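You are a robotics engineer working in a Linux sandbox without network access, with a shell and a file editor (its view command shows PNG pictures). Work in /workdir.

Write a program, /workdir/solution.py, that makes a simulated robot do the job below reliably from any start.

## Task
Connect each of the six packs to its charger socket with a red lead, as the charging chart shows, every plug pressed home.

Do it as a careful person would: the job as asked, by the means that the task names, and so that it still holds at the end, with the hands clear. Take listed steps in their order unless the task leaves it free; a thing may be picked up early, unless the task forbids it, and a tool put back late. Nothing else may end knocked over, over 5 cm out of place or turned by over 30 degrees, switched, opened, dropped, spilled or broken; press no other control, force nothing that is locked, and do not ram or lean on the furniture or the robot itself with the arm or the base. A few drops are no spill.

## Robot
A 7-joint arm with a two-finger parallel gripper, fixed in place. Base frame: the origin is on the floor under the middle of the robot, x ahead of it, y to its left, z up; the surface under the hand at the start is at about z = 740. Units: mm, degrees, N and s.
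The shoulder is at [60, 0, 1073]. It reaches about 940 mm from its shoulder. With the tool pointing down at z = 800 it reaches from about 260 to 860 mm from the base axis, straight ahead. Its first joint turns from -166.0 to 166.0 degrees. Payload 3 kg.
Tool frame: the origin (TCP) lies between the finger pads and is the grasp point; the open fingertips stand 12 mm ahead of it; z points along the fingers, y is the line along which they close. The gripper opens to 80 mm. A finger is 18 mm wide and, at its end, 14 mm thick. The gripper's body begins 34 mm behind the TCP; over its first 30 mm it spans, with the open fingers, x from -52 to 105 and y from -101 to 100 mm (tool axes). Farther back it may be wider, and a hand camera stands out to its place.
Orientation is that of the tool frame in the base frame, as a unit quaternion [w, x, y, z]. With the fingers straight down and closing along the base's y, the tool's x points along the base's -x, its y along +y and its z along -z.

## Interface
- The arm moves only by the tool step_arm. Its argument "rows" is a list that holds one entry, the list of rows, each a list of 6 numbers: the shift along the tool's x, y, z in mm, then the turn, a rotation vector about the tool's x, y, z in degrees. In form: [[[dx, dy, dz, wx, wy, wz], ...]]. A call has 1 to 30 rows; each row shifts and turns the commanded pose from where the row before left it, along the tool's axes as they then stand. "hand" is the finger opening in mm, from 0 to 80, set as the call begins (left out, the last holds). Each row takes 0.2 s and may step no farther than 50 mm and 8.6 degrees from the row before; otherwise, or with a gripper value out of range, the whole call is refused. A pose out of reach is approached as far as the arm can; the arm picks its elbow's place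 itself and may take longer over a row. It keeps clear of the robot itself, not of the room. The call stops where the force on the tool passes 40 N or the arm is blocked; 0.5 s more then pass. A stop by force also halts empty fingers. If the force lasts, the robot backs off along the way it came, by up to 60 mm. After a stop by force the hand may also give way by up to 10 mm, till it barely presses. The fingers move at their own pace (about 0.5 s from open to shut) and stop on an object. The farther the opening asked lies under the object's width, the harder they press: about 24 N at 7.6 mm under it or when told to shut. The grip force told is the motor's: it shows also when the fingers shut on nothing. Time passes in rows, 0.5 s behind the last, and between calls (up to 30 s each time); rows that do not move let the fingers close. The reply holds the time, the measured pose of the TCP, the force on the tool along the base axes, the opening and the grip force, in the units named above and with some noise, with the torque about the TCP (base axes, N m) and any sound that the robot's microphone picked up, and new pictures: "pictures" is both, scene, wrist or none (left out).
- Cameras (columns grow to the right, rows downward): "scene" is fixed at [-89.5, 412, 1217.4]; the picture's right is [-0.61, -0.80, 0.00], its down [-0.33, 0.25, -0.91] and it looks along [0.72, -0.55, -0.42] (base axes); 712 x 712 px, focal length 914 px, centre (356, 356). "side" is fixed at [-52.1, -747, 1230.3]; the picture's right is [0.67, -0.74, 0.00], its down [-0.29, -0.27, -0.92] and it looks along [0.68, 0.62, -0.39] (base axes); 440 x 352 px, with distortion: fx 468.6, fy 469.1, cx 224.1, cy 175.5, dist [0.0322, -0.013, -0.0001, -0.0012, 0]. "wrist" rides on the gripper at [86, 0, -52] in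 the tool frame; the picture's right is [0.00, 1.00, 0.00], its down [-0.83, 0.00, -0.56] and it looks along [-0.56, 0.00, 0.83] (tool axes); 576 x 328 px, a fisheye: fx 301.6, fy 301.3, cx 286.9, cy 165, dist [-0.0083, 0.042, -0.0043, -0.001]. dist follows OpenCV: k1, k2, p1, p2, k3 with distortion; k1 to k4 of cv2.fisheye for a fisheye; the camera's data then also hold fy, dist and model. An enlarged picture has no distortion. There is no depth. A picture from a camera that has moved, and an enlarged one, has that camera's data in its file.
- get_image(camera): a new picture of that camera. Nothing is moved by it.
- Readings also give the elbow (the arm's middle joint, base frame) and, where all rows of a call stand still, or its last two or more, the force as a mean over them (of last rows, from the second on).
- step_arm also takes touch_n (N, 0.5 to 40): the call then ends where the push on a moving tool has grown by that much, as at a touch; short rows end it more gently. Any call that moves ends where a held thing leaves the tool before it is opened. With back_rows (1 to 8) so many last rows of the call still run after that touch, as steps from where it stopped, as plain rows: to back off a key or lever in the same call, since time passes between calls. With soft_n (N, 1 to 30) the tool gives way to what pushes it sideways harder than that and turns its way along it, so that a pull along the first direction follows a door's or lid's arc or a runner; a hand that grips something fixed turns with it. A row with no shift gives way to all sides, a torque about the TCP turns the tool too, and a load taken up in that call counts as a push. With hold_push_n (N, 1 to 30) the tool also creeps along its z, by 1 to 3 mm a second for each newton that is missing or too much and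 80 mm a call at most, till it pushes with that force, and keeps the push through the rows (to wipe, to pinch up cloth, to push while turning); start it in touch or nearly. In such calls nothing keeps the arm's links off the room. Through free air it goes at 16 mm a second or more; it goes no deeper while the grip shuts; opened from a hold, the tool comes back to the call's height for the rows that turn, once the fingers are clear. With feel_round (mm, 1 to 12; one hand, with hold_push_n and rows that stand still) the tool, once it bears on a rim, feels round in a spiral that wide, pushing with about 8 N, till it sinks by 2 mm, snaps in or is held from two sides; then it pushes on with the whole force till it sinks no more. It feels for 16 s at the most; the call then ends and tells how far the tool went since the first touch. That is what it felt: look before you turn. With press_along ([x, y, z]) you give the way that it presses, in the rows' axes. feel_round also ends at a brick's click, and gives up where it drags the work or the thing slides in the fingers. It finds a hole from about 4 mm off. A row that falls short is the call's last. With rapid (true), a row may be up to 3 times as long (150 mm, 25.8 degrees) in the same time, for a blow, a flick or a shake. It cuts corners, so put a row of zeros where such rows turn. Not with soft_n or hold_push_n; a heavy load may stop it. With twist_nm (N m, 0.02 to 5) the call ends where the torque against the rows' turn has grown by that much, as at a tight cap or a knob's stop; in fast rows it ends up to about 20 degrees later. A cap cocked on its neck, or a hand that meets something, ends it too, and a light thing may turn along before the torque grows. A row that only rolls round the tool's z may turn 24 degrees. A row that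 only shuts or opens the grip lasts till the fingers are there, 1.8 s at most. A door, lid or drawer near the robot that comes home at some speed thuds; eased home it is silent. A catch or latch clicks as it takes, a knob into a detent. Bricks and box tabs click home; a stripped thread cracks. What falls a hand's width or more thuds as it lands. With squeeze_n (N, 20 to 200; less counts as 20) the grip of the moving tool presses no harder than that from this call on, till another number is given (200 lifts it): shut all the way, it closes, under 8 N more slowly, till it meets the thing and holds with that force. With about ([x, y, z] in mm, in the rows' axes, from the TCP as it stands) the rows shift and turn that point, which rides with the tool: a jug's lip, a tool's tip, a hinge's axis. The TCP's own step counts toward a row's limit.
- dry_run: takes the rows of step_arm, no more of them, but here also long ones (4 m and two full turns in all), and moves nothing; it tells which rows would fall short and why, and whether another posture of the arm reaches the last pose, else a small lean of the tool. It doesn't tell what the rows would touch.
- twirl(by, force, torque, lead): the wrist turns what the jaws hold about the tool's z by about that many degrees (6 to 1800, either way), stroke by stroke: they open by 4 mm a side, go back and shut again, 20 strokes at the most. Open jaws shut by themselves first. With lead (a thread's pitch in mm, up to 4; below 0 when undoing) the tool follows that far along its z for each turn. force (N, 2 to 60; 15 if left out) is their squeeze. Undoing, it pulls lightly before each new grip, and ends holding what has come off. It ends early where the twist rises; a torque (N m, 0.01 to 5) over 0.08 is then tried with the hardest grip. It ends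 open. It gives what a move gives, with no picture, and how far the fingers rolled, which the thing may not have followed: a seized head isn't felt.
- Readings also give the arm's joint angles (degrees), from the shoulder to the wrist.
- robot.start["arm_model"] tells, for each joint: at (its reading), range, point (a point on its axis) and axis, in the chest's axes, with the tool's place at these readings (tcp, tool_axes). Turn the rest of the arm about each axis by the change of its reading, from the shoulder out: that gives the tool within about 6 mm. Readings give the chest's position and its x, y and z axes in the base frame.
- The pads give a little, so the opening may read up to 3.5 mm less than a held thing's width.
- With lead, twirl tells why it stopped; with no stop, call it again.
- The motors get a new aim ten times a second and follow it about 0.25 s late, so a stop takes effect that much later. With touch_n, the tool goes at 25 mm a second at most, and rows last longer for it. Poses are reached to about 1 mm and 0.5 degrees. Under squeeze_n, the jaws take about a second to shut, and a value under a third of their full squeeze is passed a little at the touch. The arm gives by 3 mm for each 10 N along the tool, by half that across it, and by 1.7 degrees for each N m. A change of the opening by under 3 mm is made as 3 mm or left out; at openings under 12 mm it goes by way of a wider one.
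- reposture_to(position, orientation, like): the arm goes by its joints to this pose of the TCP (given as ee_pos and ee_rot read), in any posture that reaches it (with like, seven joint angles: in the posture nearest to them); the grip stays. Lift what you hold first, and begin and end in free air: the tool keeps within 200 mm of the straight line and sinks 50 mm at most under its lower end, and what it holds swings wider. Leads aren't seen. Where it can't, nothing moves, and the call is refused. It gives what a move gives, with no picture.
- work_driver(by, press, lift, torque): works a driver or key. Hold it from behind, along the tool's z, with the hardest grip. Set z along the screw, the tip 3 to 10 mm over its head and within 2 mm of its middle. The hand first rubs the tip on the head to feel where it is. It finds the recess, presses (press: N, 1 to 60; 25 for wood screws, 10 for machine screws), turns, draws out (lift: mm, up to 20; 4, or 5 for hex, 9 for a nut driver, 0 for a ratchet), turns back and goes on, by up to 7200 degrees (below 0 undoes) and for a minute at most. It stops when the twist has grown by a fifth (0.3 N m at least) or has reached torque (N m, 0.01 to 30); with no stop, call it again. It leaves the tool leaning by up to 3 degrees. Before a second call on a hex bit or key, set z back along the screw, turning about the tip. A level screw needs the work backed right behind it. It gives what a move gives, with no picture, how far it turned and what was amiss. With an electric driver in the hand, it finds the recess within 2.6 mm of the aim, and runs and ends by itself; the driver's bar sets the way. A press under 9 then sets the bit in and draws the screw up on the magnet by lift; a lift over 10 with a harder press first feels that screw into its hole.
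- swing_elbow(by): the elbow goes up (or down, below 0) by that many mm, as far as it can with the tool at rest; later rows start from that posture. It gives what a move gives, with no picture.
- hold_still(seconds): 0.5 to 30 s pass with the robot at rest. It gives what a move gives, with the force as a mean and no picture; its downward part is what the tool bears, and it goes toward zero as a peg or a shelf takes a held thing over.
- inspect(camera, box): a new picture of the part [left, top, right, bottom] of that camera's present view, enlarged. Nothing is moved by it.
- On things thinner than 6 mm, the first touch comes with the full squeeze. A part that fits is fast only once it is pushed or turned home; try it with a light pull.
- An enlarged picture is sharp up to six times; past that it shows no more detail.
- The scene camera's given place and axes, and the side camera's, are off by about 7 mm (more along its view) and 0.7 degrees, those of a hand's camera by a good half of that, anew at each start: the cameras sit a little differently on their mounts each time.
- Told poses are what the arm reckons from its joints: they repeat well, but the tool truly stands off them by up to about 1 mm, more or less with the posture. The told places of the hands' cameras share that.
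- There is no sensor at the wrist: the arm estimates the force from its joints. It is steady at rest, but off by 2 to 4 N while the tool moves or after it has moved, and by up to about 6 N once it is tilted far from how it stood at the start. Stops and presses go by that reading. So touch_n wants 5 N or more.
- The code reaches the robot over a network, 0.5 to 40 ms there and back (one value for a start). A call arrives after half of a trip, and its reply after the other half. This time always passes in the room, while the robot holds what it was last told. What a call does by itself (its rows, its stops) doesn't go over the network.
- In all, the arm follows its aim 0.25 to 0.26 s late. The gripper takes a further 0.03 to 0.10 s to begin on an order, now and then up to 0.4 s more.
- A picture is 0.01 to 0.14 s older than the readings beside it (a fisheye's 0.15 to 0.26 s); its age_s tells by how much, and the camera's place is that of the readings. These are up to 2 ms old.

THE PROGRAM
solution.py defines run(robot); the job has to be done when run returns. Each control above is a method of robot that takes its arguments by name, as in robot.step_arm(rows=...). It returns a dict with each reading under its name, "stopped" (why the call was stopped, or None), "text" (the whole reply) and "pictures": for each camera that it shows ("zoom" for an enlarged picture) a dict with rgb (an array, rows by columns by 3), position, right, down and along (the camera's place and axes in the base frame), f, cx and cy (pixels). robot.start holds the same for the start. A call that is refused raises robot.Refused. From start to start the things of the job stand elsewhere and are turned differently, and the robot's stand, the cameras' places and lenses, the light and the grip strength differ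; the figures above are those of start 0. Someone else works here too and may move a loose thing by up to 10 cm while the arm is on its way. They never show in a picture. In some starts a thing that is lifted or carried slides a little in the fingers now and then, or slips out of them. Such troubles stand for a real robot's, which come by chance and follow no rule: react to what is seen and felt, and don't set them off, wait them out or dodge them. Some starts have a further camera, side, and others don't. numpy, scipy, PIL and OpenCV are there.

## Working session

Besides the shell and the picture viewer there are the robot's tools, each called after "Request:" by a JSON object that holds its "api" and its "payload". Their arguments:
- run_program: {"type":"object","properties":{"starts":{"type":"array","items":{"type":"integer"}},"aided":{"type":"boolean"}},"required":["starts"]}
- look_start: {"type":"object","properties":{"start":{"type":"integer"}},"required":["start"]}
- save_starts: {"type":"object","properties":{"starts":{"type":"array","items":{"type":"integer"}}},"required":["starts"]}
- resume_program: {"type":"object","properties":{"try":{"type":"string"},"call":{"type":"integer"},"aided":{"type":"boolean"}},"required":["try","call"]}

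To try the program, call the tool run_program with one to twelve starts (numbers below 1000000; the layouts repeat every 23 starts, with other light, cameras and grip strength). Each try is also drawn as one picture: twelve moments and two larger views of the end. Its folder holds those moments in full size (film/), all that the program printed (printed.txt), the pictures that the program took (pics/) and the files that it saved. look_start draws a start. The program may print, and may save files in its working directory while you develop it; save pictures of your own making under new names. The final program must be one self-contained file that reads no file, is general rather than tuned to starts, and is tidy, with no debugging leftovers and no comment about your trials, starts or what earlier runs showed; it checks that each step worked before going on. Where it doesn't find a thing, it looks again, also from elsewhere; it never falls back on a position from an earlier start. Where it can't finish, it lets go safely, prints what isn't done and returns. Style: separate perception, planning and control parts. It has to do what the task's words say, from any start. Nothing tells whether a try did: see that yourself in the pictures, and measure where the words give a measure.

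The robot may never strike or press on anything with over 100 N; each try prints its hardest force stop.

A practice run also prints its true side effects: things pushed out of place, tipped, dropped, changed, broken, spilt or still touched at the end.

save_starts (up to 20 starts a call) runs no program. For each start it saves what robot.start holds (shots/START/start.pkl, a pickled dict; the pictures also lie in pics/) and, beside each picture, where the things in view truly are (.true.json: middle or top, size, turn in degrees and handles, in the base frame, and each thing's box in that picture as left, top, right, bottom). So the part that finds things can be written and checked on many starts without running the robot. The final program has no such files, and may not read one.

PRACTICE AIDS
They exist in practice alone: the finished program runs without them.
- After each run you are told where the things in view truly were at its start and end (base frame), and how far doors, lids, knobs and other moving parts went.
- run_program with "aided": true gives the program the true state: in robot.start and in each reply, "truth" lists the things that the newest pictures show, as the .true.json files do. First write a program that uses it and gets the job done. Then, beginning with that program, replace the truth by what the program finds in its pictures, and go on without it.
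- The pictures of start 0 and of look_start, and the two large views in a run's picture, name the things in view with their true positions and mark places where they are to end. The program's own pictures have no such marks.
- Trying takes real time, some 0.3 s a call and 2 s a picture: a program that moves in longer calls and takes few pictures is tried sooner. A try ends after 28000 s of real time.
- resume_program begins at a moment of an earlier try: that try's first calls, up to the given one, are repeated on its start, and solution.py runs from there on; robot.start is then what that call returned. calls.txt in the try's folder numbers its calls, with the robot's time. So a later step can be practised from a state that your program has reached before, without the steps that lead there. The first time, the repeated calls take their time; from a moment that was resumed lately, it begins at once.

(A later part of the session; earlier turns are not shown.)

```bash
cd /workdir; cat src/g_plan.py
```

```text
# ---------------------------------------------------------------------------
# Planning: where the hand can be
# ---------------------------------------------------------------------------

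HAND_BODY = np.concatenate([box_points(low, high, 10) for low, high in (
    ((-22, -102, -44), (22, 102, -34)), ((-32, -102, -100), (32, 102, -50)),
    ((-52, -20, -95), (-28, 20, -45)), ((73, -16, -70), (100, 16, -42)), ((-45, -45, -160), (45, 45, -100)))])
FINGER = np.concatenate([box_points((-9, 0, -6), (9, 14, 12), 4.5), box_points((-10, 6, -34), (10, 26, -16), 6)])
PAD = box_points((-8.5, 0, -8.5), (8.5, 0, 8.5), 1)


def viewpoint(target, distance, heading, tilt):
    """The pose from which the hand camera looks at a point."""
    return pose_at(target - tool_axes(heading, tilt) @ (CAMERA_AT + distance * CAMERA_ALONG), heading, tilt)


class Site:
    """What is known of the station: its frame, its sockets and which of them hold a plug."""

    def __init__(self, frame, sockets):
        self.frame = frame
        self.sockets = sockets
        self.plugged = set()
        self.unseated = {}  # by socket, how far its plug was last seen to stand off its place
        self.trailing = [1] * 6  # by pack, the side to which its lead's free end was let fall
        self.tried = []  # the grasps since the last plug went in
        self.missed = []  # the places at which a closer look has shown no plug

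    def note_plugged(self, socket):
        self.plugged.add(socket)
        self.tried.clear()
        self.missed.clear()

    def plug_in(self, socket):
        """The frame of a plug that is home in a socket."""
        return Frame(self.sockets[socket] - HOME_DEPTH * UP, turn([0, 0, 90]) @ turn([0, 90, 0]))

    def yellow_parts(self):
        """The corners of boxes round the sockets' frames and the plugs in them."""
        frames = [place + box_points((-14, -9, 0), (14, 9, 1), 99) for place in self.sockets]
        return frames + [self.sockets[k] + box_points((-11, -7.5, 0), (11, 7.5, 26), 99) for k in self.plugged]

    def doubt(self, pose):
        """How often a pose like this one has been tried since the last plug went in."""
        return sum(np.exp(-np.sum(((pose - tried) / [20, 20, 20, 25, 40, 25]) ** 2)) for tried in self.tried)

    def misled(self, plug):
        """How often a closer look has shown no plug where this one seems to be."""
        return sum(np.linalg.norm(place - middle_of(plug)) < 20 for place in self.missed)

    def headings(self, place):
        """The least and the greatest heading that the wrist allows at a place."""
        bearing = heading_of(self.frame.outward(place)) - heading_of(self.frame.axes[:, 0])
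        return bearing + 70, bearing + 380

    def reaches(self, pose):
        tool = self.frame.carry(tool_frame(pose))
        wrist = tool.outward([0, 0, -207]) - 88 * towards(heading_of(tool.origin))
        least, greatest = self.headings(pose[:3])
        return np.linalg.norm(wrist - SHOULDER) < 695 and np.hypot(*tool.origin[:2]) > 285 and least <= pose[3] <= greatest

    def room(self, pose, opening):
        """How far the hand keeps off the station and the plugs in it, and its body off the table."""
        fingers = [(FINGER + [0, opening / 2, 0]) * [1, side, 1] for side in (-1, 1)]
        points = tool_frame(pose).outward(np.concatenate([HAND_BODY] + fingers))
        plugs = [(self.sockets[k] - [13, 10, 0], self.sockets[k] + [13, 10, 33]) for k in self.plugged]
        return min(box_distance(points, STATION_BOXES + plugs).min(), points[:len(HAND_BODY), 2].min() - 3)


def side_of(socket):
    """1 for the sockets in the left half of a row, -1 for the others."""
    return 1 if socket % 6 < 3 else -1


def heading_for(bend):
    """The heading at which a lead with this first bend falls in front of the packs once it is plugged in."""
    return 270 if bend > 0 else 90


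def next_pack(chart, packs, side=0):
    """Which of these packs to begin with, given the side to which the lead's free end will fall.

    That end should fall outwards, clear of the other plugs.  And as a plug in the charger is in
    the hand's way at the pack in front of it, that pack should be done before the plug goes in."""
    return min(packs, key=lambda pack: (side_of(pack) == -side, chart[pack] - 6 in packs, abs(pack - 2.4)))


def trailing_side(heading):
    """The side to which a lead's free end falls when the lead is plugged in at this heading."""
    return 1 if heading > 180 else -1


def lies_ready(plug, heading):
    """Whether a plug lies in front of the packs, pointing the way that the hand will face."""
    return in_front(plug.origin) and plug.origin[0] < -70 and plug.axes[:, 0] @ towards(heading) > 0.75


def in_front(place):
    """Whether a place lies in the free part of the table, between the robot and the packs."""
    return -225 < place[0] < PACK_FRONT - 10 and abs(place[1]) < 215


# ---------------------------------------------------------------------------
# Planning: grasps
# ---------------------------------------------------------------------------

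@dataclass
class Grasp:
    pose: np.ndarray
    opening: float
    width: float
    cost: float = 0.0
    plug: Frame = None

    def swept(self):
        """Points just over the table that the fingers stand on or sweep as they shut."""
        strip = box_points((-10, max(self.width / 2 + 3, self.opening / 2 - 3), 0), (10, self.opening / 2 + 15, 0), 2)
        place = tool_frame(self.pose).outward([0, 0, 10])
        return level_frame(*place[:2], 3, self.pose[3]).outward(np.concatenate([strip, strip * [1, -1, 1]]))


def fingertip_drop(axes, opening):
    """How far the lowest corner of the fingers lies under the TCP."""
    return abs(axes[2]) @ [9, opening / 2 + 14, 12]


def plug_grasps(plug, least_dip, gap=6.3, behind_tip=27.0, outward=None):
    """Ways to grip a plug with its nose dipping by at least so much in the hand.

    The hand faces outward, by default the way the nose points, so that the cable leaves it at the back."""
    nose, spot = plug.axes[:, 0], along_plug(plug, behind_tip)
    outward = heading_of(nose) if outward is None else outward
    grasps = []
    for swerve, lean in itertools.product(range(-48, 49, 6), (0, -12, 12, -22, 22)):
        heading = nearest_turn(outward + swerve, 225)
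        pitch = np.degrees(np.arctan2(-nose[2], nose @ towards(heading)))
        tilt = np.clip(np.clip(pitch, least_dip, 65) - pitch, -25, STEEPEST_TILT)
        axes = tool_axes(heading, tilt, lean)
        for face, width, most_askew in ((1, PLUG_WIDTH, 18), (2, PLUG_THICKNESS, 30)):
            askew = np.degrees(np.arccos(min(1, abs(axes[:, 1] @ plug.axes[:, face]))))
            if askew > most_askew or pitch + tilt < least_dip - 8:
                continue
            opening = np.ptp(plug.outward(PLUG_CORNERS[1:]) @ axes[:, 1]) + 2 * (gap + PLUG_PARTS[2][5])
            place = spot - axes @ ([-5, 0, 7.5] if least_dip > 30 else [1, 0, 4])
            lift = max(0, fingertip_drop(axes, opening) + 0.4 - place[2])
            place = place + lift * (UP + 0.25 * towards(heading) - axes[2, 1] * axes[:, 1] * [1, 1, 0])
            if (spot - place) @ axes[:, 2] < 11 + abs(lean) / 8:
                cost = askew / most_askew + abs(swerve) / 60 + (lean / 24) ** 2 + lift / 20 + 0.3 * (face - 1)
                grasps.append(Grasp(pose_at(place, heading, tilt, lean), opening, width, cost, plug))
    return grasps


def cable_grasps(place, heading):
    """Ways to pinch a cable that runs through a point along a heading."""
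    grasps = []
    for swerve, back, tilt in itertools.product((0, -15, 15, -30, 30), (0, 180), (0, 20)):
        way = nearest_turn(heading + swerve + back, 225)
        z = fingertip_drop(tool_axes(way, tilt), 0) + 0.4
        grasps.append(Grasp(pose_at([*place[:2], z], way, tilt), 17 + 0.28 * abs(swerve), 2 * CABLE_RADIUS,
                            (abs(swerve) + tilt) / 30))
    return grasps


def neck_grasps(plug):
    """Ways to pinch a plug's cable a little behind its boot."""
    grasps = []
    for behind_tip, swerve, tilt in itertools.product((48, 54, 60), (0, -20, 20, -40, 40), (0, 20, -15)):
        heading = nearest_turn(heading_of(plug.axes[:, 0]) + swerve, 225)
        axes = tool_axes(heading, tilt)
        place = along_plug(plug, behind_tip) - axes @ [0, 0, 4]
        place[2] = max(place[2], fingertip_drop(axes, 0) + 0.4)
        cost = 3 + (behind_tip - 48) / 12 + (abs(swerve) + abs(tilt)) / 30
        grasps.append(Grasp(pose_at(place, heading, tilt), 22, 2 * CABLE_RADIUS, cost, plug))
    return grasps


def dearer(grasps, by):
    return [replace(grasp, cost=grasp.cost + by) for grasp in grasps]


def steep_grasps(plug, outward=None):
    """Ways to grip a plug after which it can be stood upright in the fingers."""
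    ways = [(0.6, 48, 6.3), (1.6, 48, 2.5)] + ([(0.0, 56, 6.3)] if pitch_of(plug) > 18 else [])
    return [grasp for cost, *way in ways for grasp in dearer(plug_grasps(plug, *way, outward=outward), cost)]


def carrying_grasps(plug):
    """Ways to grip a plug just to carry its lead."""
    ways = ((0.0, 12, 6.3, 27), (0.5, 0, 1.7, 27), (0.8, 0, 1.7, 17), (0.8, 0, 1.7, 34))
    return [grasp for cost, *way in ways for grasp in dearer(plug_grasps(plug, *way), cost)]


def best_grasp(site, grasps, view=None):
    """The best of these grasps that the arm reaches, with room for the hand and, in a view, for the fingers."""
    tight = None
    for grasp in sorted(grasps, key=lambda grasp: grasp.cost + 2.5 * site.doubt(grasp.pose)):
        if (site.reaches(grasp.pose) and site.reaches(raised(grasp.pose, 120))
                and (view is None or clutter(view, grasp.swept()) < 0.025)):
            room = site.room(grasp.pose, grasp.opening)
            if room > 1.5:
                return grasp
            if room > 0.3 and tight is None and site.doubt(grasp.pose) < 1:
                tight = grasp
    return tight


def seated_grasp(site, socket, seat):
    """The way to grip a plug that stands in a socket, so far off its place."""
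    place = along_plug(site.plug_in(socket), 29) + seat
    return Grasp(pose_at(place, 180 + 90 * side_of(socket)), PLUG_WIDTH + 12, PLUG_WIDTH)


def best_hold(site, view, plugs, allowed):
    """The best way to take a loose lead at an allowed place; leads near the station come first."""
    choices = [dearer(carrying_grasps(plug), 8 * site.misled(plug)) for plug in plugs]
    choices += [dearer(cable_grasps(*stretch), 4.0) for stretch in cable_stretches(view)]
    return best_grasp(site, [replace(grasp, cost=grasp.cost + max(abs(grasp.pose[1]), 170) / 20 + grasp.pose[0] / 100)
                             for grasps in choices for grasp in grasps if allowed(grasp.pose)], view)


def best_end(site, view, plugs, side):
    """The plug of a laid-out lead to begin with, and the heading for it; None if no lead is laid out.

    An end that lets the other one fall to the given side is preferred."""
    def worth(plug, bend):
        off_line = np.hypot(plug.origin[0] - LAY_OUT_X, max(abs(plug.origin[1]) - 130, 0))
        tries = sum(np.linalg.norm(pose[:3] - middle_of(plug)) < 25 for pose in site.tried)
        ready = abs(bend) > 10 and lies_ready(plug, heading_for(bend))
        return (min(abs(bend), 22 + abs(bend) / 20) + 14 * ready + 8 * side * trailing_side(heading_for(bend))
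                - off_line / 6 - 6 * tries - 15 * site.misled(plug))

    ends = [(plug, bend_of(view, plug)) for plug in plugs if in_front(plug.origin) and plug.origin[0] < -70]
    return max(((plug, heading_for(bend), worth(plug, bend)) for plug, bend in ends),
               key=lambda end: end[2], default=(None, None))[:2]


def best_rake(site, view):
    """Poses between which the shut fingers sweep a cable away from the side of the station, or None."""
    best, most = None, -np.inf
    for place, along in cable_stretches(view):
        side, across = np.sign(place[1]), towards(along + 90)
        if abs(across[1]) < 0.6 or box_distance(place, STATION_BOXES[:5]) > 70:
            continue
        inward = -side * np.sign(across[1]) * across
        for swerve, tilt in itertools.product((0, -20, 20, -40, 40), (32, 16)):
            heading = 180 + 90 * side + swerve
            edge = place * [1, 1, 0] + inward * (6 + 14 * abs(towards(heading) @ towards(along))) + 0.6 * UP
            start = pose_at(edge - tool_axes(heading, tilt) @ [-9, 0, 12], heading, tilt)
            end = start + vec(-20, 70 * side, 0.3, 0, 0, 0)
            if all(site.reaches(pose) for pose in (start, end, at_level(end, 130))):
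                room = site.room(start, 0)
                worth = min(room, 8) - abs(swerve) / 20 + 4 * abs(across[1])
                if room > 1.5 and worth > most:
                    best, most = (start, end), worth
    return best


# ---------------------------------------------------------------------------
# Planning: paths with a plug in the hand
# ---------------------------------------------------------------------------

def swivel_path(held, spot, heading, load):
    """Poses that stand a held plug's tip on a spot of the table and turn the hand upright over it."""
    missing = (93 if dip_of(held) < 93 else 88) - dip_of(held)
    count = int(abs(missing) / 4) + 2
    step = turn([0, -missing / count, 0])
    path = []
    for _ in range(count + 1):
        tilt = max(-30, dip_of(held) - 90)
        axes = tool_axes(heading, tilt)
        under = -(held.outward(PLUG_CORNERS[0]) @ axes[2]).min() + 1
        path.append(pose_at([*(spot[:2] - (axes @ held.origin)[:2]), under - load * GIVE], heading, tilt))
        pad = held.inward(PAD)
        touching = (abs(pad + [GRIP_BEHIND_TIP, 0, 0]) < [8, 8.9, 5.3]).all(1)
        pivot = PAD[touching].mean(0) if touching.any() else vec(-5, 0, 5)
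        held = Frame(pivot + step @ (held.origin - pivot), step @ held.axes)
    return path


def free_spot(site, place, heading):
    """A spot of the table in front of the packs, near a place, at which the hand has room to swivel a plug."""
    spot = vec(np.clip(place[0], -160, -110), np.clip(place[1], -150, 150), 0)
    if any(site.room(pose_at((*spot[:2], 40), heading, tilt), PLUG_WIDTH) < 12 for tilt in (-30, 0)):
        spot[0] = min(spot[0], LAY_OUT_X)
    return spot


def swivel_poses(site, place, heading):
    """Where on the table, and at which heading, a plug that is near a place may be swivelled; the best first."""
    outward = 180 + 15 * np.sign(180 - heading)
    ways = (heading, (heading + 180) / 2, 180, outward)
    return [pose_at(free_spot(site, near, way), way) for way in ways for near in (place, vec(-110, place[1]))]


def stands_upright(held):
    return 79 < dip_of(held) < 108 and held.origin[2] > 22


def over_socket(held, socket, heading):
    """The pose that stands a held plug upright with its tip in the mouth of a socket."""
    tilt = dip_of(held) - 90
    return pose_at(socket - tool_axes(heading, tilt) @ held.origin, heading, tilt)


def stirring(mouth, wiggle):
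    """Poses that stir a plug in a socket's mouth under a growing load, so that it finds the hole."""
    return [mouth + vec(-0.7 - 2.6 * np.sin(angle), 1.6 * np.cos(angle), -3.5 - angle / 4.2, wiggle * np.sin(angle / 1.5), 0, 0)
            for angle in np.linspace(0, 6 * np.pi, 25)] + [mouth + vec(-1, 0, -8, 0, 0, 0)]


def tether_height(anchor, place):
    """How high the TCP may carry a plug whose lead is plugged in at the anchor."""
    apart = np.linalg.norm(place[:2] - anchor[:2])
    return min(anchor[2] + 20 + np.sqrt(max(138 ** 2 - max(apart - 15, 0) ** 2, 40 ** 2)), 170)


def orbit(anchor, start, goal):
    """Poses that take the free plug round the plugged one, the hand turning along with the lead."""
    ends = [pose[:3] - anchor for pose in (start, goal)]
    first, last = (nearest_turn(heading_of(end), pose[3]) for end, pose in zip(ends, (start, goal)))
    radii = [np.linalg.norm(end[:2]) for end in ends]
    path = []
    for part in np.linspace(0, 1, 13)[1:]:
        azimuth = first + (last - first) * np.interp(part, [0, 0.2, 0.8, 1], [0, 0.08, 0.95, 1])
        place = anchor + towards(azimuth) * np.interp(part, [0, 0.25, 0.7, 1], [radii[0], 55, 55, radii[1]])
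        angles = start[3:] + (goal[3:] - start[3:]) * min(1, part / 0.75)
        path.append(vec(*place[:2], tether_height(anchor, place), *angles))
    return path
```

```bash
cd /workdir; cat src/h_arm.py src/i_skills.py
```

```text
# ---------------------------------------------------------------------------
# Control: the arm
# ---------------------------------------------------------------------------

class Arm:
    """Moves the tool through poses (x, y, z, heading, tilt, lean) of the working frame."""

    def __init__(self, robot):
        self.robot = robot
        self.frame = level_frame(0, 0, 0, 0)
        self.mount = np.zeros(6)
        self.gains = None
        self.sounds = []
        self.reply = robot.start
        self.aim = self.tool

    @property
    def tool(self):
        w, x, y, z = self.reply["ee_rot"]
        return self.frame.relative(Frame(vec(*self.reply["ee_pos"]), Rotation.from_quat([x, y, z, w]).as_matrix()))

    @property
    def pose(self):
        """The commanded pose; its heading counts the turns of the wrist."""
        joints = self.reply["joint angles"]
        wound = 180 + joints[0] + joints[2] - joints[6] - heading_of(self.frame.axes[:, 0])
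        heading, dip, roll = Rotation.from_matrix(self.aim.axes).as_euler("ZYX", degrees=True)
        return pose_at(self.aim.origin, nearest_turn(heading, wound), -dip, roll % 360 - 180)

    @property
    def force(self):
        return vec(*self.reply["force"]) @ self.frame.axes

    @property
    def opening(self):
        return self.reply["grip_width"]

    @property
    def holding(self):
        return 2.5 < self.opening < 25 and self.reply["gripper_force"] > 10

    def work_in(self, frame):
        """Make a frame, told in the present working frame, the working frame."""
        self.aim = frame.relative(self.aim)
        self.frame = self.frame.carry(frame)

    def _send(self, rows, end, **options):
        try:
            self.reply = self.robot.step_arm(rows=[rows], **options)
        except self.robot.Refused as refusal:
            return str(refusal)
        self.sounds += str(self.reply.get("heard") or "").replace(",", " ").split()
        short = "out of reach" in self.reply["text"] or np.linalg.norm(self.tool.origin - end.origin) > 18
        stopped = self.reply["stopped"] or ("it fell short" if short else None)
        self.aim = self.tool if stopped else end
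        return stopped

    def _rows(self, poses, step, swing):
        """The rows that lead through the poses in straight lines, and where each of them ends."""
        rows, aims, here = [], [self.aim], self.pose
        for pose in poses:
            change = pose - here
            count = int(max(np.linalg.norm(change[:3]) / step, abs(change[3:]).sum() / swing)) + 1
            for part in np.arange(1, count + 1) / count:
                wanted = aims[-1].relative(tool_frame(here + part * change))
                # The robot takes rows to a tenth; what is rounded off is made up in the next row.
                row = np.round([*wanted.origin, *Rotation.from_matrix(wanted.axes).as_rotvec(degrees=True)], 1)
                rows.append(row.tolist())
                aims.append(aims[-1].carry(Frame(row[:3], turn(row[3:]))))
            here = pose
        return rows, aims[1:]

    def can(self, *poses):
        """Whether the arm, from its present posture, can go through these few poses."""
        return "fall short" not in self.robot.dry_run(rows=[self._rows(poses, 200, 30)[0]])["text"]

    def move(self, *poses, step=40.0, swing=8.0, settle=0, **options):
        """Go through the poses.  Returns why it stopped short, or None."""
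        rows, aims = self._rows(poses, step, swing)
        rows += [[0.0] * 6] * settle
        aims += aims[-1:] * settle
        for first in range(0, len(rows), 30):
            stopped = self._send(rows[first:first + 30], aims[:first + 30][-1], **options)
            if stopped:
                return stopped
        return None

    def go(self, *poses, **options):
        """Go through the poses in free air, and make sure of getting there."""
        stopped = self.move(*poses, **options)
        if stopped:
            raise Trouble(f"the arm was stopped on its way ({stopped})")

    def stay(self, rows=1, **options):
        return self._send([[0.0] * 6] * rows, self.aim, **options)

    def unwind(self):
        """In free air, bring the elbow back into the arm's plane if it has wandered off sideways."""
        joints = self.reply["joint angles"]
        if abs(joints[2]) > 25:
            bearing = heading_of(self.reply["ee_pos"])
            wrist = 180 + bearing - self.pose[3] - heading_of(self.frame.axes[:, 0])
            like = [bearing, -15.0, 0.0, joints[3], 0.0, 55.0, float(wrist)]
            try:
                self.reply = self.robot.reposture_to(position=self.reply["ee_pos"], orientation=self.reply["ee_rot"], like=like)
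            except self.robot.Refused:
                return
            self.aim = self.tool

    def look(self, size, at=(288, 164)):
        """An enlarged picture of a square of the hand camera's view."""
        half = size // 2
        box = [max(at[0] - half, 0), max(at[1] - half, 0), min(at[0] + half, 576), min(at[1] + half, 328)]
        picture = self.robot.inspect(camera="wrist", box=box)["pictures"]["zoom"]
        if self.gains is None:
            self.gains = white_balance(picture["rgb"])
        axes = Rotation.from_matrix(np.array([picture[key] for key in ("right", "down", "along")]).T).as_matrix()
        told = self.tool.relative(self.frame.relative(Frame(vec(*picture["position"]), axes)))
        return View(picture["rgb"].astype(np.float32) * self.gains, self.tool, told,
                    picture["f"], vec(picture["cx"], picture["cy"]), self.mount)

    def way_to(self, goal):
        """The poses that lead to a goal over the top of the leads."""
        return [at_level(pose, TRAVEL_HEIGHT) for pose in (self.pose, goal) if pose[2] < TRAVEL_HEIGHT] + [goal]

    def travel(self, goal, **options):
        self.go(*self.way_to(goal), **options)


# ---------------------------------------------------------------------------
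# Control: looking
# ---------------------------------------------------------------------------

def view_of(arm, site, target, distance, size, heading=180.0, tilt=30.0):
    """A view of a place, from as near to the wanted pose as the arm reaches."""
    heading = np.clip(heading, *np.add(site.headings(target), (12, -12)))
    poses = (viewpoint(target, distance * nearer, heading + swerve, tilt - less)
             for nearer in (1, 0.9, 0.75) for swerve in (0, -25, 25, -50, 50) for less in (0, 10, 20, 30, 40, -10))
    pose = next((pose for pose in poses if site.reaches(pose) and arm.can(*arm.way_to(pose))), None)
    if pose is None:
        raise Trouble("a place that has to be looked at is out of reach")
    arm.travel(pose, settle=3, hand=80)
    return arm.look(size)


def look_at(arm, site, *where):
    """A view in which only the loose plugs are yellow."""
    view = view_of(arm, site, *where)
    black_out(view, site.yellow_parts())
    return view


def rest(arm):
    """Take the empty hand up in front of the packs, with the arm in its plain posture."""
    arm.move(at_level(arm.pose, max(arm.pose[2], TRAVEL_HEIGHT)), pose_at((-85, 0.5 * arm.pose[1], 310), 180, 25))
    arm.unwind()


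def find_site(arm):
    """Look round till the station is found, and measure it."""
    scene = arm.robot.start["pictures"]["scene"]
    watched = scene["position"] + scene["along"] * (TABLE_GUESS - scene["position"][2]) / scene["along"][2]
    for swerve, away in itertools.product((0, 25, -25, 50, -50), (560, 480)):
        bearing = heading_of(watched) + swerve
        arm.move(viewpoint(towards(bearing) * away + UP * TABLE_GUESS, 410, 180 + bearing, 34), settle=2, hand=80)
        station = find_station(arm.look(440), TABLE_GUESS)
        if station is not None:
            arm.work_in(station)
            return measure_site(arm)
    raise Trouble("the charger and the packs are not to be seen")


def measure_site(arm):
    """Measure the sockets, and with them the camera's mount, from all round."""
    for shift in (0, 25, -25):
        views = []
        for y, distance, heading, tilt in ((0, 320, 180, 34), (0, 280, 95, 34), (0, 240, 95, 0),
                                           (0, 280, 270, 40), (60, 190, 270, 0), (-70, 190, 270, 0)):
            arm.move(viewpoint(vec(ROW_GAP / 2, y + shift, 40), distance, heading, tilt), settle=3)
            views.append(arm.look(280))
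        found = calibrate(views, level_frame(0, 0, 0, 0))
        if found is not None:
            arm.mount, station, sockets = found
            arm.work_in(station)
            return Site(arm.frame, sockets)
    raise Trouble("the sockets could not be measured")


def read_chart(arm, site):
    """For each pack the socket that the chart gives it."""
    for y, z in ((0, 300), (70, 330), (-70, 330), (0, 360)):
        packs = pack_colours(look_at(arm, site, vec(0, y / 2, PACK_TOP), z + 20, 328))
        arm.travel(pose_at((90, y, z), 180, -14), settle=3)
        swatches = chart_colours(arm.look(440))
        numbers = None if swatches is None else match_colours(packs, swatches)
        if numbers is not None:
            return [6 + number for number in numbers]
    raise Trouble("the chart could not be read")


def measure_plug(arm, site, rough):
    """A plug's frame from two close views, given roughly where it is."""
    middle = middle_of(rough)
    heading = np.clip(nearest_turn(heading_of(rough.axes[:, 0]), 225), *np.add(site.headings(middle), (50, -50)))
    first = 38 if arm.pose[3] > heading else -38
    outlines = []
    for swerve, tilt in ((first, 0), (-first, 0), (0, 30), (2 * first, 15), (-2 * first, 15)):
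        outline = outline_at(look_at(arm, site, middle, 275, 110, heading + swerve, tilt), middle, 26)
        if outline is not None:
            fits = [fit_anyhow([other, outline], meeting_point([other, outline])) for other in outlines]
            plug, miss = min(fits, key=lambda fit: fit[1], default=(None, np.inf))
            if miss < 1.0 and -3 < lowest_point(plug) < 130:
                return plug
            outlines.append(outline)
    site.missed.append(middle)
    raise Trouble("a plug is not seen clearly where it was")


def measure_held(arm, reach):
    """The plug in the hand, in the tool's frame, given about how far it reaches beyond the TCP."""
    for _ in range(2):
        arm.stay(2)
        if arm.opening < PLUG_THICKNESS - 3.5:
            raise Trouble("the plug has slipped out of the fingers")
        held = fit_held(arm.look(138, at=(287, 259)), reach if arm.opening < PLUG_WIDTH - 4 else None)
        if held is not None:
            return held
        arm.go(arm.pose + vec(-20, 0, 10, 0, 0, 0))
    raise Trouble("the plug in the hand is not seen clearly")


def check_plugs(arm, site):
    """Look at all plugs from several sides.  Returns the seats of those that are not home, by socket."""
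    rest(arm)
    views = [view_of(arm, site, vec(ROW_GAP / 2, y, 60), 250, 280, heading, tilt)
             for y, heading, tilt in ((75, 95, 5), (-75, 95, 5), (-75, 180, 0), (75, 180, 0), (75, 270, 5), (-75, 270, 5))]
    seats = {socket: seat_of(views, site.plug_in(socket)) for socket in site.plugged}
    site.plugged -= {socket for socket in seats if seats[socket] is None and seen_empty(views, site.sockets[socket])}
    return {socket: seats[socket] for socket in site.plugged if not is_home(seats[socket])}


# ---------------------------------------------------------------------------
# Control: handling
# ---------------------------------------------------------------------------

def pick(arm, site, grasp):
    """Lower the open fingers round a thing and shut them on it."""
    site.tried.append(grasp.pose)
    back = pose_at(UP - min(np.tan(np.radians(grasp.pose[4])), 0) * towards(grasp.pose[3]), 0)
    arm.travel(grasp.pose + 60 * back, hand=grasp.opening)
    arm.go(grasp.pose + 14 * back, step=15)
    arm.move(grasp.pose, step=4, touch_n=7)
    if arm.tool.origin[2] > grasp.pose[2] + 4:
        raise Trouble("the fingers came down on something")
    arm.stay(4, hand=0)
    if not grasp.width - 3.5 < arm.opening < grasp.width + 3:
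        raise Trouble("the fingers did not shut on what they were meant to")


def let_go(arm):
    """Open the fingers a little and take the hand straight up."""
    arm.stay(3, hand=min(arm.opening + 16, 80))
    arm.go(raised(arm.pose, 30), step=10)
    arm.go(at_level(arm.pose, max(arm.pose[2], TRAVEL_HEIGHT)), step=20)


def lay_out(arm, heading):
    """Take the held lead to the free part of the table and lay it down along the packs, trailing behind the hand."""
    here = arm.pose
    way = np.sign(towards(heading)[1])
    by_plug = arm.opening > PLUG_THICKNESS - 3
    heading = heading if by_plug else here[3]
    arm.go(at_level(here, max(here[2], 90)), pose_at((LAY_OUT_X, here[1], max(here[2], 190)), here[3]),
           pose_at((LAY_OUT_X, here[1] * 0.7, 270), heading), pose_at((LAY_OUT_X, -120 * way, 270), heading),
           step=22, settle=2)
    if not arm.holding:
        raise Trouble("a lead has slipped out of the fingers")
    set_down(arm, pose_at((LAY_OUT_X, (110 if by_plug else 80) * way, 0), heading, *here[4:]))


def set_down(arm, pose):
    """Put down what the hand holds: go down to a pose, or till the table is felt or the fingers are about to touch it."""
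    down = at_level(pose, max(pose[2], fingertip_drop(tool_frame(pose).axes, arm.opening) + 1))
    arm.go(at_level(down, max(down[2] + 10, 42)), step=18)
    arm.move(down, step=4, touch_n=7)
    let_go(arm)


def rake(arm, start, end):
    """Bring the shut fingers down beside the station and sweep a cable away from it."""
    arm.travel(at_level(end, 130), hand=0)
    arm.go(at_level(0.8 * start + 0.2 * end, 70), raised(start, 14), step=12)
    arm.move(start, step=4, touch_n=7)
    arm.go(raised(end, arm.pose[2] - start[2]), step=8)
    arm.go(at_level(end, 130), step=20)


def swivel_pose(arm, site, place, heading):
    """A spot of the table and a heading, near to these, at which the arm can swivel a plug."""
    for pose in swivel_poses(site, place, heading):
        if arm.can(*(pose + vec(0, 0, z, 0, tilt, 0) for z, tilt in ((60, 15), (30, -33), (30, 0), (60, 15)))):
            return pose
    raise Trouble("the arm has no room to swivel a plug")


def stand_up(arm, site, expected, place, heading):
    """Swivel the plug upright in the fingers, with its tip on the table near a place.

    expected tells about how the plug lies in the hand."""
    arm.go(at_level(arm.pose, max(arm.pose[2], 50)), step=15)
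    spot = swivel_pose(arm, site, place, heading)
    lookout = spot + vec(0, 0, 60, 0, 15, 0)
    arm.go(lookout, step=15, swing=5)
    held = measure_held(arm, reach_of(expected))
    if abs(dip_of(held) - dip_of(expected)) > 7:
        held = expected
    load = np.clip(0.42 * arm.reply["gripper_force"] + 1, 12, 20)
    for attempt in range(7):
        if (85 < dip_of(held) < 96 and attempt > 0) or held.origin[2] < 20:
            break
        path = swivel_path(held, spot[:3], spot[3], load)
        arm.go(raised(path[0], 14), step=15)
        arm.move(*path, step=3, swing=5, settle=1)
        reach = arm.tool.origin[2]
        arm.go(raised(path[-1], 15), lookout, step=15)
        before, held = held, measure_held(arm, reach)
        if (90 - dip_of(held)) / (90 - dip_of(before)) > 0.5:
            load = min(load + 3.5, 26)
    if not stands_upright(held):
        raise Trouble("the plug would not stand upright in the fingers")
    return held


def push_down(arm, force, unloaded):
    """Lower the tool till it bears so much more than unloaded.  Returns the height it has then."""
    for _ in range(10):
        missing = force + unloaded - arm.force[2]
        if missing < 1.5 or arm.move(raised(arm.pose, -np.clip(missing * GIVE, 1, 4)), step=2):
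            break
    return arm.tool.origin[2]


def press_in(arm, aim, wiggle):
    """From above a socket, feel for its hole with the held plug and press it in.  Whether it has snapped home."""
    arm.go(raised(aim, 20), step=12)
    arm.go(raised(aim, 3), step=5, settle=1)
    unloaded, heard = arm.force[2], len(arm.sounds)
    arm.move(raised(aim, -3), step=2)
    arm.move(*stirring(aim, wiggle))
    if push_down(arm, 17, unloaded) < aim[2] - 1.2:
        for force in (21, 26):
            push_down(arm, force, unloaded)
            if "snap" in arm.sounds[heard:] and arm.tool.origin[2] < aim[2] - 5:
                arm.move(at_level(arm.pose, arm.tool.origin[2] - 1), step=4)
                return True
    arm.move(raised(aim, 10), step=4)
    return False


def measure_again(arm, held):
    """The plug in the hand once more.  A change counts when it is also seen against another background."""
    seen = [held]
    for _ in range(4):
        held = measure_held(arm, reach_of(seen[0]))
        if dip_of(held) > 40 and any(
                abs(dip_of(held) - dip_of(before)) < 4 and np.linalg.norm(held.origin - before.origin) < 2.2 for before in seen):
            return held
        seen.append(held)
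        arm.go(arm.pose + vec(-11, 0, 0, 0, 0, 0))
    raise Trouble("the plug in the hand is not seen clearly")


def press_home(arm, held, socket, height):
    """From a little way off a socket, bring the held plug over it at this height and press it home.

    Returns None when it is home; else the hand comes back, and what is returned is how it holds the plug."""
    lookout = arm.pose
    for number, (dx, dy) in enumerate(((0, 0), (0, 0), (0, 2.2), (0, -2.2), (1.8, 0), (-1.8, 0))):
        held = measure_again(arm, held)
        if not stands_upright(held):
            break
        mouth = over_socket(held, socket + [dx, dy, 0], lookout[3])
        arm.go(at_level(mouth, height), step=12)
        if press_in(arm, mouth, 3 * (number > 0)):
            return None
        arm.go(at_level(mouth, height), lookout, step=12)
    return held


def plug_into_pack(arm, site, held, pack, heading):
    """Stand the held plug up, let the lead hang, trail it up to a pack from the front and press the plug in."""
    socket, side, place = site.sockets[pack], trailing_side(heading), pose_at(arm.pose[:3], heading)
    for _ in range(2):
        held = stand_up(arm, site, held, place, heading)
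        arm.go(at_level(arm.pose, 120), pose_at((-155, socket[1] - 20 * side, 250), heading), step=25, settle=2)
        arm.go(pose_at((-60, socket[1] - 10 * side, 90), heading), step=15)
        held = press_home(arm, held, socket, 88)
        if held is None:
            site.note_plugged(pack)
            site.trailing[pack] = side
            return let_go(arm)
        arm.go(pose_at((LAY_OUT_X, socket[1] - 60 * side, 200), heading), at_level(place, 120), step=18)
    raise Trouble("a plug would not go into its pack")


def plug_into_charger(arm, site, held, place, pack, socket):
    """Stand a lead's free plug up near a place, carry it round its pack and press it into the charger."""
    anchor, target = site.sockets[pack], site.sockets[socket]
    behind = 1 if target[1] < anchor[1] else -1
    for _ in range(3):
        held = stand_up(arm, site, held, place, place[3])
        heading = 180 + 90 * behind if across_width(held) else 360
        lookout = target + ([-35, 0, 0] if across_width(held) else [-25, 25 * behind, 0])
        way = [arm.pose] + orbit(anchor, arm.pose, over_socket(held, lookout, heading))
        arm.go(*way, step=12, swing=6)
        try:
            held = press_home(arm, held, target, tether_height(anchor, over_socket(held, target, heading)))
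        finally:
            if held is not None and arm.holding:
                arm.go(at_level(arm.pose, tether_height(anchor, arm.pose)), *way[::-1], step=12, swing=6)
        if held is None:
            site.note_plugged(socket)
            return let_go(arm)
    raise Trouble("a plug would not go into the charger")


def reseat(arm, site, socket, seat):
    """Grip a plug that stands out or askew in its socket, set it upright and press it home."""
    grasp = seated_grasp(site, socket, seat)
    pick(arm, site, grasp)
    unloaded = arm.force[2]
    arm.move(grasp.pose - vec(*seat[:2], 0, 0, 0, 0), step=2)
    push_down(arm, 24, unloaded)
    arm.move(at_level(arm.pose, arm.tool.origin[2] - 1), step=4)
    let_go(arm)


def unplug(arm, site, socket):
    """Pull a plug out of its socket and lift its lead clear of the others."""
    grasp = seated_grasp(site, socket, np.zeros(3))
    pick(arm, site, grasp)
    site.plugged.discard(socket)
    arm.go(raised(grasp.pose, 20), step=4)
    arm.go(at_level(grasp.pose, 270), step=15)


def free_the_hand(arm):
    """Put down in front of the packs whatever the hand holds, and take the hand up."""
    here = arm.pose
    if arm.holding:
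        spot = pose_at((np.clip(here[0], -150, -100), np.clip(here[1], -170, 170), 0), here[3])
        arm.move(raised(here, 20), at_level(spot, here[2] + 20), at_level(spot, 55), step=15)
        arm.move(at_level(spot, 14), step=5, touch_n=6)
    arm.stay(3, hand=min(arm.opening + 16, 80))
    arm.move(at_level(arm.pose, max(arm.pose[2], TRAVEL_HEIGHT)), step=12)
```

```bash
cd /workdir; cat src/f_cables.py; cat dev/hook.py; cat dev/e.py; cat dev/build.sh
```

```text
# ---------------------------------------------------------------------------
# Perception: the leads
# ---------------------------------------------------------------------------

def behind_station(view, points):
    """Whether the lines of sight to these points meet the station."""
    pixels = view.project(points)
    return np.any([box_distance(view.at_height(pixels, z), STATION_BOXES) < 2 for z in (4, 12, 20, 33, 51)], axis=0)


def resting_place(view, pixel):
    """Where a plug that shows at a pixel is, if it rests on the table or on the station."""
    points = view.at_height(pixel, np.arange(71.0, 4.0, -2.0)[:, None])
    on_station = box_distance(points, STATION_BOXES[:5]) < PLUG_THICKNESS / 2
    return points[np.argmax(on_station) if on_station.any() else -1]


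def loose_plugs(view):
    """The plugs that are in no socket, as well as one view tells."""
    plugs = []
    for outline in yellow_outlines(view, view.camera().origin[2]):
        place = resting_place(view, outline.patch.mean(0))
        if place[0] > WORK_REACH[0] or abs(place[1]) > WORK_REACH[1]:
            continue
        if place[2] > PLUG_THICKNESS:
            plug, miss = fit_anyhow([outline], place)
        else:
            plug, miss = fit_lying(outline)
            if miss > 0.45 or outline.boot_seen(plug) < 0.65:
                standing, its_miss = fit_anyhow([outline])
                if standing.axes[2, 0] < -0.25 and its_miss < 0.7 * miss:
                    plug, miss = standing, its_miss
        if miss < 0.9 and outline.boot_seen(plug) > 0.5 + miss / 9:
            plugs.append(plug)
    return plugs


def cable_stretches(view):
    """Middles and headings of nearly straight stretches of the cables that lie on the table."""
    xs, ys = np.arange(-WORK_REACH[0], WORK_REACH[0]), np.arange(-WORK_REACH[1], WORK_REACH[1])
    grid = np.stack(np.broadcast_arrays(xs[:, None], ys, CABLE_RADIUS), -1)
    red = redness(view.colours(grid)) > 0.5
    for patch in blobs(red, 1):
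        if np.hypot(*np.ptp(patch, axis=0)) < 60:
            red[tuple(patch.astype(int).T[::-1])] = False
    depth = ndimage.distance_transform_edt(red)
    ridge = (depth >= 1.9) & (depth > ndimage.maximum_filter(depth, 3) - 0.5) & (ndimage.maximum_filter(depth, 13) < 4.2)
    points = grid[ridge]
    points = points[~behind_station(view, points)]
    stretches = []
    for point in points:
        if any(np.linalg.norm(point - taken) < 10 for taken, _ in stretches[-40:]):
            continue
        near = points[np.linalg.norm(points - point, axis=1) < 13]
        if len(near) < 15:
            continue
        spread, axes = np.linalg.eigh(np.cov(near[:, :2].T))
        if spread[1] > 40 and spread[0] < 2.5:
            stretches.append((near.mean(0), heading_of(axes[:, 1])))
    return stretches


def clutter(view, points):
    """The share of these points of the table on which something lies."""
    colours = view.colours(points)
    dark = colours.max(-1) < 0.4 * np.median(view.rgb[::8, ::8, 1])
    hue, saturation = hue_saturation(colours)
    coloured = saturation > np.where(abs(hue - 210) < 25, 0.55, 0.3)
    return float(np.mean((dark | coloured) & ~behind_station(view, points)))


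def bend_of(view, plug):
    """How far the first bend of a lying plug's cable goes to the plug's left."""
    place, heading = along_plug(plug, BOOT_END), heading_of(-plug.axes[:, 0])
    place[2] = CABLE_RADIUS + 1
    for _ in range(9):
        swerves = np.arange(-40, 41, 5)
        ways = np.array([towards(heading + swerve) for swerve in swerves])
        red = redness(view.colours(place + np.arange(3, 14)[:, None, None] * ways)).sum(0)
        heading += swerves[np.argmax(ndimage.uniform_filter1d(red, 3) - abs(swerves) / 100)]
        place = place + 6 * towards(heading)
    return np.cross(plug.axes[:, 0], place - plug.origin)[2]


def cable_between(view, first, second):
    """How long the red line is that joins two plugs in a view, in mm; infinite if none does."""
    ends = np.array([along_plug(plug, BOOT_END + 5) for plug in (first, second)])
    per_mm = view.focal / view.camera().inward(ends)[:, 2].mean()
    shrink = 1 / (2 * per_mm)
    red = cv2.resize(redness(view.rgb), None, fx=shrink, fy=shrink, interpolation=cv2.INTER_AREA) > 0.25
    red = ndimage.binary_dilation(red)
    rows, columns = np.indices(red.shape)
    reached, goal = (np.hypot(columns - x, rows - y) < 4 for x, y in view.project(ends) * shrink)
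    for step in range(int(CABLE_LENGTH * 0.65)):
        reached = ndimage.binary_dilation(reached, ndimage.generate_binary_structure(2, 1 + step % 2)) & red
        if (reached & goal).any():
            return 2.0 * step
    return np.inf


def hidden_by_station(view, points):
    """Whether the packs or the charger stand between the camera and each of the points."""
    low, high = np.moveaxis(np.array(SOLID_BOXES, float), 1, 0)
    starts = points[..., None, :]
    rays = view.camera().origin - starts + 1e-9
    first, second = (low - starts) / rays, (high - starts) / rays
    return (np.maximum(np.minimum(first, second).max(-1), 0) < np.maximum(first, second).min(-1)).any(-1)


def colour_votes(view):
    """Three layers: red, yellow, and what tells anything, being neither the fingers nor a broad red thing."""
    per_mm = view.focal / view.camera().origin[2]
    rgb = cv2.GaussianBlur(view.rgb, (0, 0), 0.7)
    red = redness(rgb)
    covered = cv2.morphologyEx((red > 0.5).astype(np.uint8), cv2.MORPH_OPEN, np.ones((int(16 * per_mm),) * 2))
    for side in (-1, 1):
        finger = view.project(view.tool.outward(box_points((-11, 38 * side, -34), (11, 58 * side, 13), 99)))
        cv2.fillConvexPoly(covered, cv2.convexHull(finger.round().astype(np.int32)), 1)
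    layers = np.dstack([red, yellowness(rgb), np.ones_like(red)]) * (1 - covered[..., None])
    return cv2.GaussianBlur(layers, (0, 0), 0.9 * per_mm)


class Cables:
    """Where in space the cables run, by what several views agree on."""

    def __init__(self, views):
        self.views = views
        self.layers = [colour_votes(view) for view in views]

    def shares(self, points):
        """For each point the shares of the views that show it red, and yellow."""
        votes = sum(sample(layers, view.project(points)) * ~hidden_by_station(view, points)[..., None]
                    for view, layers in zip(self.views, self.layers))
        doubt = np.maximum(2.5 - votes[..., 2], 0)
        return ((votes[..., k] + doubt / 2) / (votes[..., 2] + doubt) for k in (0, 1))

    def follow(self, plug):
        """Points, a stride apart, along the cable from a plug's boot to that of a plug which shows yellow, or None."""
        bends = [(0, 0)] + [(bend, about) for bend in (10, 21, 34) for about in range(0, 360, 45)]
        turns = np.array([turn([about, 0, 0]) @ turn([0, 0, bend]) @ turn([-about, 0, 0]) for bend, about in bends])
        stiffness = np.array([(bend / 60) ** 2 for bend, _ in bends])
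        paths, axes, scores = along_plug(plug, BOOT_END)[None, None], plug.axes[None], np.zeros(1)
        endings = []
        for length in np.arange(STRIDE, CABLE_LENGTH + 10, STRIDE):
            bent = axes[:, None] @ turns
            ends = paths[:, None, -1] - STRIDE * bent[..., 0]
            buried = (ends[..., 2] < 0) | (box_distance(ends, SOLID_BOXES) < 0)
            red, _ = self.shares(ends)
            worth = (scores[:, None] + 2 * (red - 1) - stiffness - 3 * buried).ravel()
            kept = best_of_each(np.c_[ends.reshape(-1, 3) / 2.5, bent[..., 0].reshape(-1, 3) * 2], np.argsort(-worth), 1)
            kept = best_of_each(ends.reshape(-1, 3) / 12, kept, 25)[:300]
            paths = np.concatenate([paths[kept // len(bends)], ends.reshape(-1, 1, 3)[kept]], 1)
            axes, scores = bent.reshape(-1, 3, 3)[kept], worth[kept]
            if length > CABLE_LENGTH - 10:
                _, yellow = self.shares(paths[:, None, -1] - np.arange(10, 30, 4)[:, None] * axes[:, None, :, 0])
                final = scores + 12 * yellow.mean(1)
                endings.append((final.max(), yellow.mean(1)[np.argmax(final)], paths[np.argmax(final)]))
        return max(endings, key=lambda ending: ending[0])


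def best_of_each(cells, order, most):
    """Of indices in order of merit, those that are among the first few in their cell."""
    keys = np.round(cells[order]) @ 512.0 ** np.arange(cells.shape[1])
    grouped = np.argsort(keys, kind="stable")
    ranks = np.arange(len(keys)) - np.searchsorted(keys[grouped], keys[grouped])
    return order[np.sort(grouped[ranks < most])]

# ---- dev hooks
import pickle, time, sys, traceback
LOG=[];G={};JOINTS=[]
import builtins
DBG=open('dbg.txt','w',buffering=1)
def show(*a): builtins.print(*a);builtins.print(*a,file=DBG)
def print(*a):
    builtins.print(*a,file=DBG)
    if str(a[0]).startswith(('ENDED','Not ','No pack')) or 'NOT' in str(a[0]) or G.get('loud'): builtins.print(f"{G['arm'].reply['time_s']:.0f}s",*a)
SCENES=True
np.set_printoptions(precision=1,suppress=True,linewidth=200)
_look=Arm.look
def look(self,size,at=(288,164)):
    v=_look(self,size,at)
    f=sys._getframe(1);tag=f.f_code.co_name
    k=1
    while tag in('look_at','view_of','<listcomp>'): k+=1;tag=sys._getframe(k).f_code.co_name
    LOG.append(dict(tag=tag,t=self.reply['time_s'],jpg=cv2.imencode('.png',np.clip(v.rgb,0,255).astype(np.uint8))[1],tool=(v.tool.origin,v.tool.axes),told=(v.told.origin,v.told.axes),f=v.focal,c=v.centre,mount=v.mount.copy(),frame=(self.frame.origin,self.frame.axes),gains=self.gains,opening=self.opening,plugged=sorted(G['site'].plugged) if 'site' in G else []))
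    G['arm']=self
    return v
Arm.look=look
def save(**extra):
    if 'site' in G: extra.update(sockets=G['site'].sockets)
    pickle.dump(dict(log=LOG,joints=JOINTS,**extra),open('log.pkl','wb'))
def descr(p): 
    a=p.axes; return f"{along_plug(p,19)} h{heading_of(a[:,0]):.0f} p{np.degrees(np.arcsin(-a[2,0])):.0f} r{np.degrees(np.arctan2(a[2,1],a[2,2])):.0f}"
def say(*a): print(f"{G['arm'].reply['time_s']:.0f}s",*a)
def aided(arm): return arm.robot.start.get('truth') is not None
def truths(arm):
    if not aided(arm): return []
    return [(arm.frame.inward(t['centre']),t.get('yaw'),t.get('tilt')) for t in arm.robot.get_image(camera='scene').get('truth') or [] if 'plug' in t['name']]
def near(arm,c):
    return ' '.join(f"err{c-p} tilt{t}" for p,y,t in truths(arm) if np.linalg.norm(p-c)<20)
def seats(arm):
    T=truths(arm);out=''
    for k in sorted(G['site'].plugged):
        c=along_plug(G['site'].plug_in(k),19)
        for p,y,t in T:
            if np.linalg.norm(p-c)<20: out+=f" {'pc'[k//6]}{k%6+1}:{(p-c)[2]:.1f}/{t}"
    return out
def scene(arm,tag='scene'):
    if not SCENES: return
    if 'cam' not in G: G['cam']=arm.robot.get_image(camera='scene')['pictures']['scene']
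    c=G['cam']
    P=arm.frame.outward(vec(0,np.clip(arm.tool.origin[1],-150,150)*0.5,60))-c['position']
    u=np.array([P@c['right'],P@c['down']])/(P@c['along'])*c['f']+[c['cx'],c['cy']]
    u=np.clip(u,200,510).astype(int).tolist()
    pic=arm.robot.inspect(camera='scene',box=[u[0]-200,u[1]-200,u[0]+200,u[1]+200])['pictures']['zoom']
    LOG.append(dict(tag=tag,t=arm.reply['time_s'],jpg=cv2.imencode('.png',pic['rgb'])[1]))
def wrap(name,after=None,before=None):
    f=globals()[name]
    def g(*a,**k):
        if before: before(*a,**k)
        try: r=f(*a,**k)
        except Trouble as t:
            if not getattr(t,'seen',0): t.seen=1;say('TROUBLE in',name,t,G['arm'].pose,G['arm'].opening,G['arm'].reply['joint angles'] if 'short' in str(t) else '');scene(G['arm'],'trouble')
            raise
        if after: after(r,*a,**k)
        return r
    globals()[name]=g
def _site(r,arm):
    G['site']=r;print('CAL=',(arm.mount.round(3).tolist(),arm.frame.origin.round(2).tolist(),round(heading_of(arm.frame.axes[:,0]),3),arm.gains.astype(float).round(4).tolist()),r.sockets[6:].mean(0))
wrap('measure_site',_site)
wrap('measure_plug',lambda r,arm,*a:say('plug',descr(r),near(arm,along_plug(r,19))))
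def _held(r,arm,reach):
    tr=''
    if not across_width(r) or G.get('tr'): tr=' '.join(f"TRUE{arm.tool.inward(p)-along_plug(r,19)}t{t}" for p,y,t in truths(arm) if np.linalg.norm(p-arm.tool.origin)<30)
    say(' held',r.origin,tr,f"felt{reach-reach_of(r):.1f}",f"{dip_of(r):.0f}",'W' if across_width(r) else 'T')
wrap('measure_held',_held)
wrap('pick',lambda r,arm,s,g:say('pick',g.pose,'w',arm.opening,f"dz{arm.tool.origin[2]-g.pose[2]:.1f}",arm.reply['gripper_force']))
_pd=push_down
def push_down(arm,force,unl):
    z=_pd(arm,force,unl)
    if 'aim' in G: G['pk'].append(f"{force}:{z-G['aim'][2]:.1f}")
    if force==17 and z>G['aim'][2]-3: G['pk'].append(f"tool{arm.tool.origin-G['aim'][:3]} F{arm.force} M{vec(*arm.reply['moment'])@arm.frame.axes} "+' '.join(f"TRUE{p-G['sock']}t{t}" for p,y,t in truths(arm) if np.linalg.norm(p-arm.tool.origin)<30));scene(arm,'stuck')
    return z
def _pre(arm,aim,w): G['aim']=aim;G['pk']=[]
wrap('press_in',lambda r,arm,aim,w:print('   peck',r,*G['pk']),_pre)
wrap('press_home',None,lambda arm,held,s,h:G.update(sock=s))
wrap('check_plugs',lambda r,arm,site:say('CHECK',r,len(site.plugged),seats(arm)))
wrap('reseat',lambda r,arm,site,k,s:(say('RESEAT',k,s,arm.sounds,seats(arm)),scene(arm,'reseat')))
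wrap('swivel_pose',lambda r,arm,site,p,h:abs(r[3]-h)+abs(r[0]-free_spot(site,p,h)[0])>1 and say('SWIVEL moved',r,p,h))
_send=Arm._send
def send(self,rows,end,**o):
    n=len(self.sounds);r=_send(self,rows,end,**o);G['arm']=self;JOINTS.append((self.reply['time_s'],sys._getframe(3).f_code.co_name,self.pose,self.reply['joint angles'],self.force,self.opening))
    if r and not ('touch_n' in o and 'force on the tool c' in str(r)): say('STOP',sys._getframe(2).f_code.co_name,sys._getframe(3).f_code.co_name,str(r)[:70],self.pose,self.force,self.opening)
    if set(self.sounds[n:])-{'snap'}: say('HEARD',self.sounds[n:],sys._getframe(2).f_code.co_name,sys._getframe(3).f_code.co_name,self.pose)
    return r
Arm._send=send
wrap('plug_into_pack',lambda r,arm,site,h,k,hd:(say(f'PACK {k+1}',seats(arm)),scene(arm,'pack')))
wrap('plug_into_charger',lambda r,arm,site,h,pl,k,c:(say(f'CHARGER {c-5}',seats(arm)),scene(arm,'charger')))
wrap('unplug',lambda r,arm,*a:(say('UNPLUGGED',arm.sounds,seats(arm)),scene(arm,'unplug')))
for n in ('lay_out','stand_up','take_loose_lead','fetch_lead','measure_again','finish_lead','begin_lead'): wrap(n)
wrap('rake',lambda r,arm,p,e:(say('RAKED',p),scene(arm,'rake')))
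MOST_STEPS=28
_run=run
def run(robot):
    try:
        _run(robot)
    except Trouble as t: print('ENDED',t)
    finally:
        G['loud']=0
        if 'site' in G: show('END',len(G['site'].plugged),G['site'].unseated,seats(G['arm']));G['truth']=truths(G['arm'])
        save(truth=G.get('truth'))
def resume(robot,cal,plugged=()):
    mount,origin,heading,gains=cal
    arm=Arm(robot);arm.mount=vec(*mount);arm.work_in(level_frame(*origin,heading));arm.gains=np.array(gains,np.float32)
    site=Site(arm.frame,nominal_sockets());site.plugged=set(plugged);G['resumed']=1;G.update(arm=arm,site=site);return arm,site
import re
def sub(f,a,b):
    s=open(f).read(); assert s.count(a)==1,(f,a,s.count(a)); open(f,'w').write(s.replace(a,b))
def cut(f,name):
    s=open(f).read(); m=re.search(r'^def '+name+r'\(.*?(?=^def |^class |^@|^# ---|\Z)',s,re.S|re.M); assert m,name
    open(f,'w').write(s[:m.start()]+s[m.end():])
def put(f,name,text):
    s=open(f).read(); m=re.search(r'^def '+name+r'\(.*?(?=^def |^class |^@|^# ---|\Z)',s,re.S|re.M); assert m,name
    open(f,'w').write(s[:m.start()]+text.strip('\n')+('\n\n\n' if m.end()<len(s) else '\n')+s[m.end():])
#!/bin/bash
# build.sh test.py  -> dev build; build.sh -> final
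cd /workdir
if [ -z "$1" ]; then cat src/*.py > solution.py; else cat src/*.py dev/hook.py "$@" > solution.py; fi
python3 -m py_compile solution.py
```

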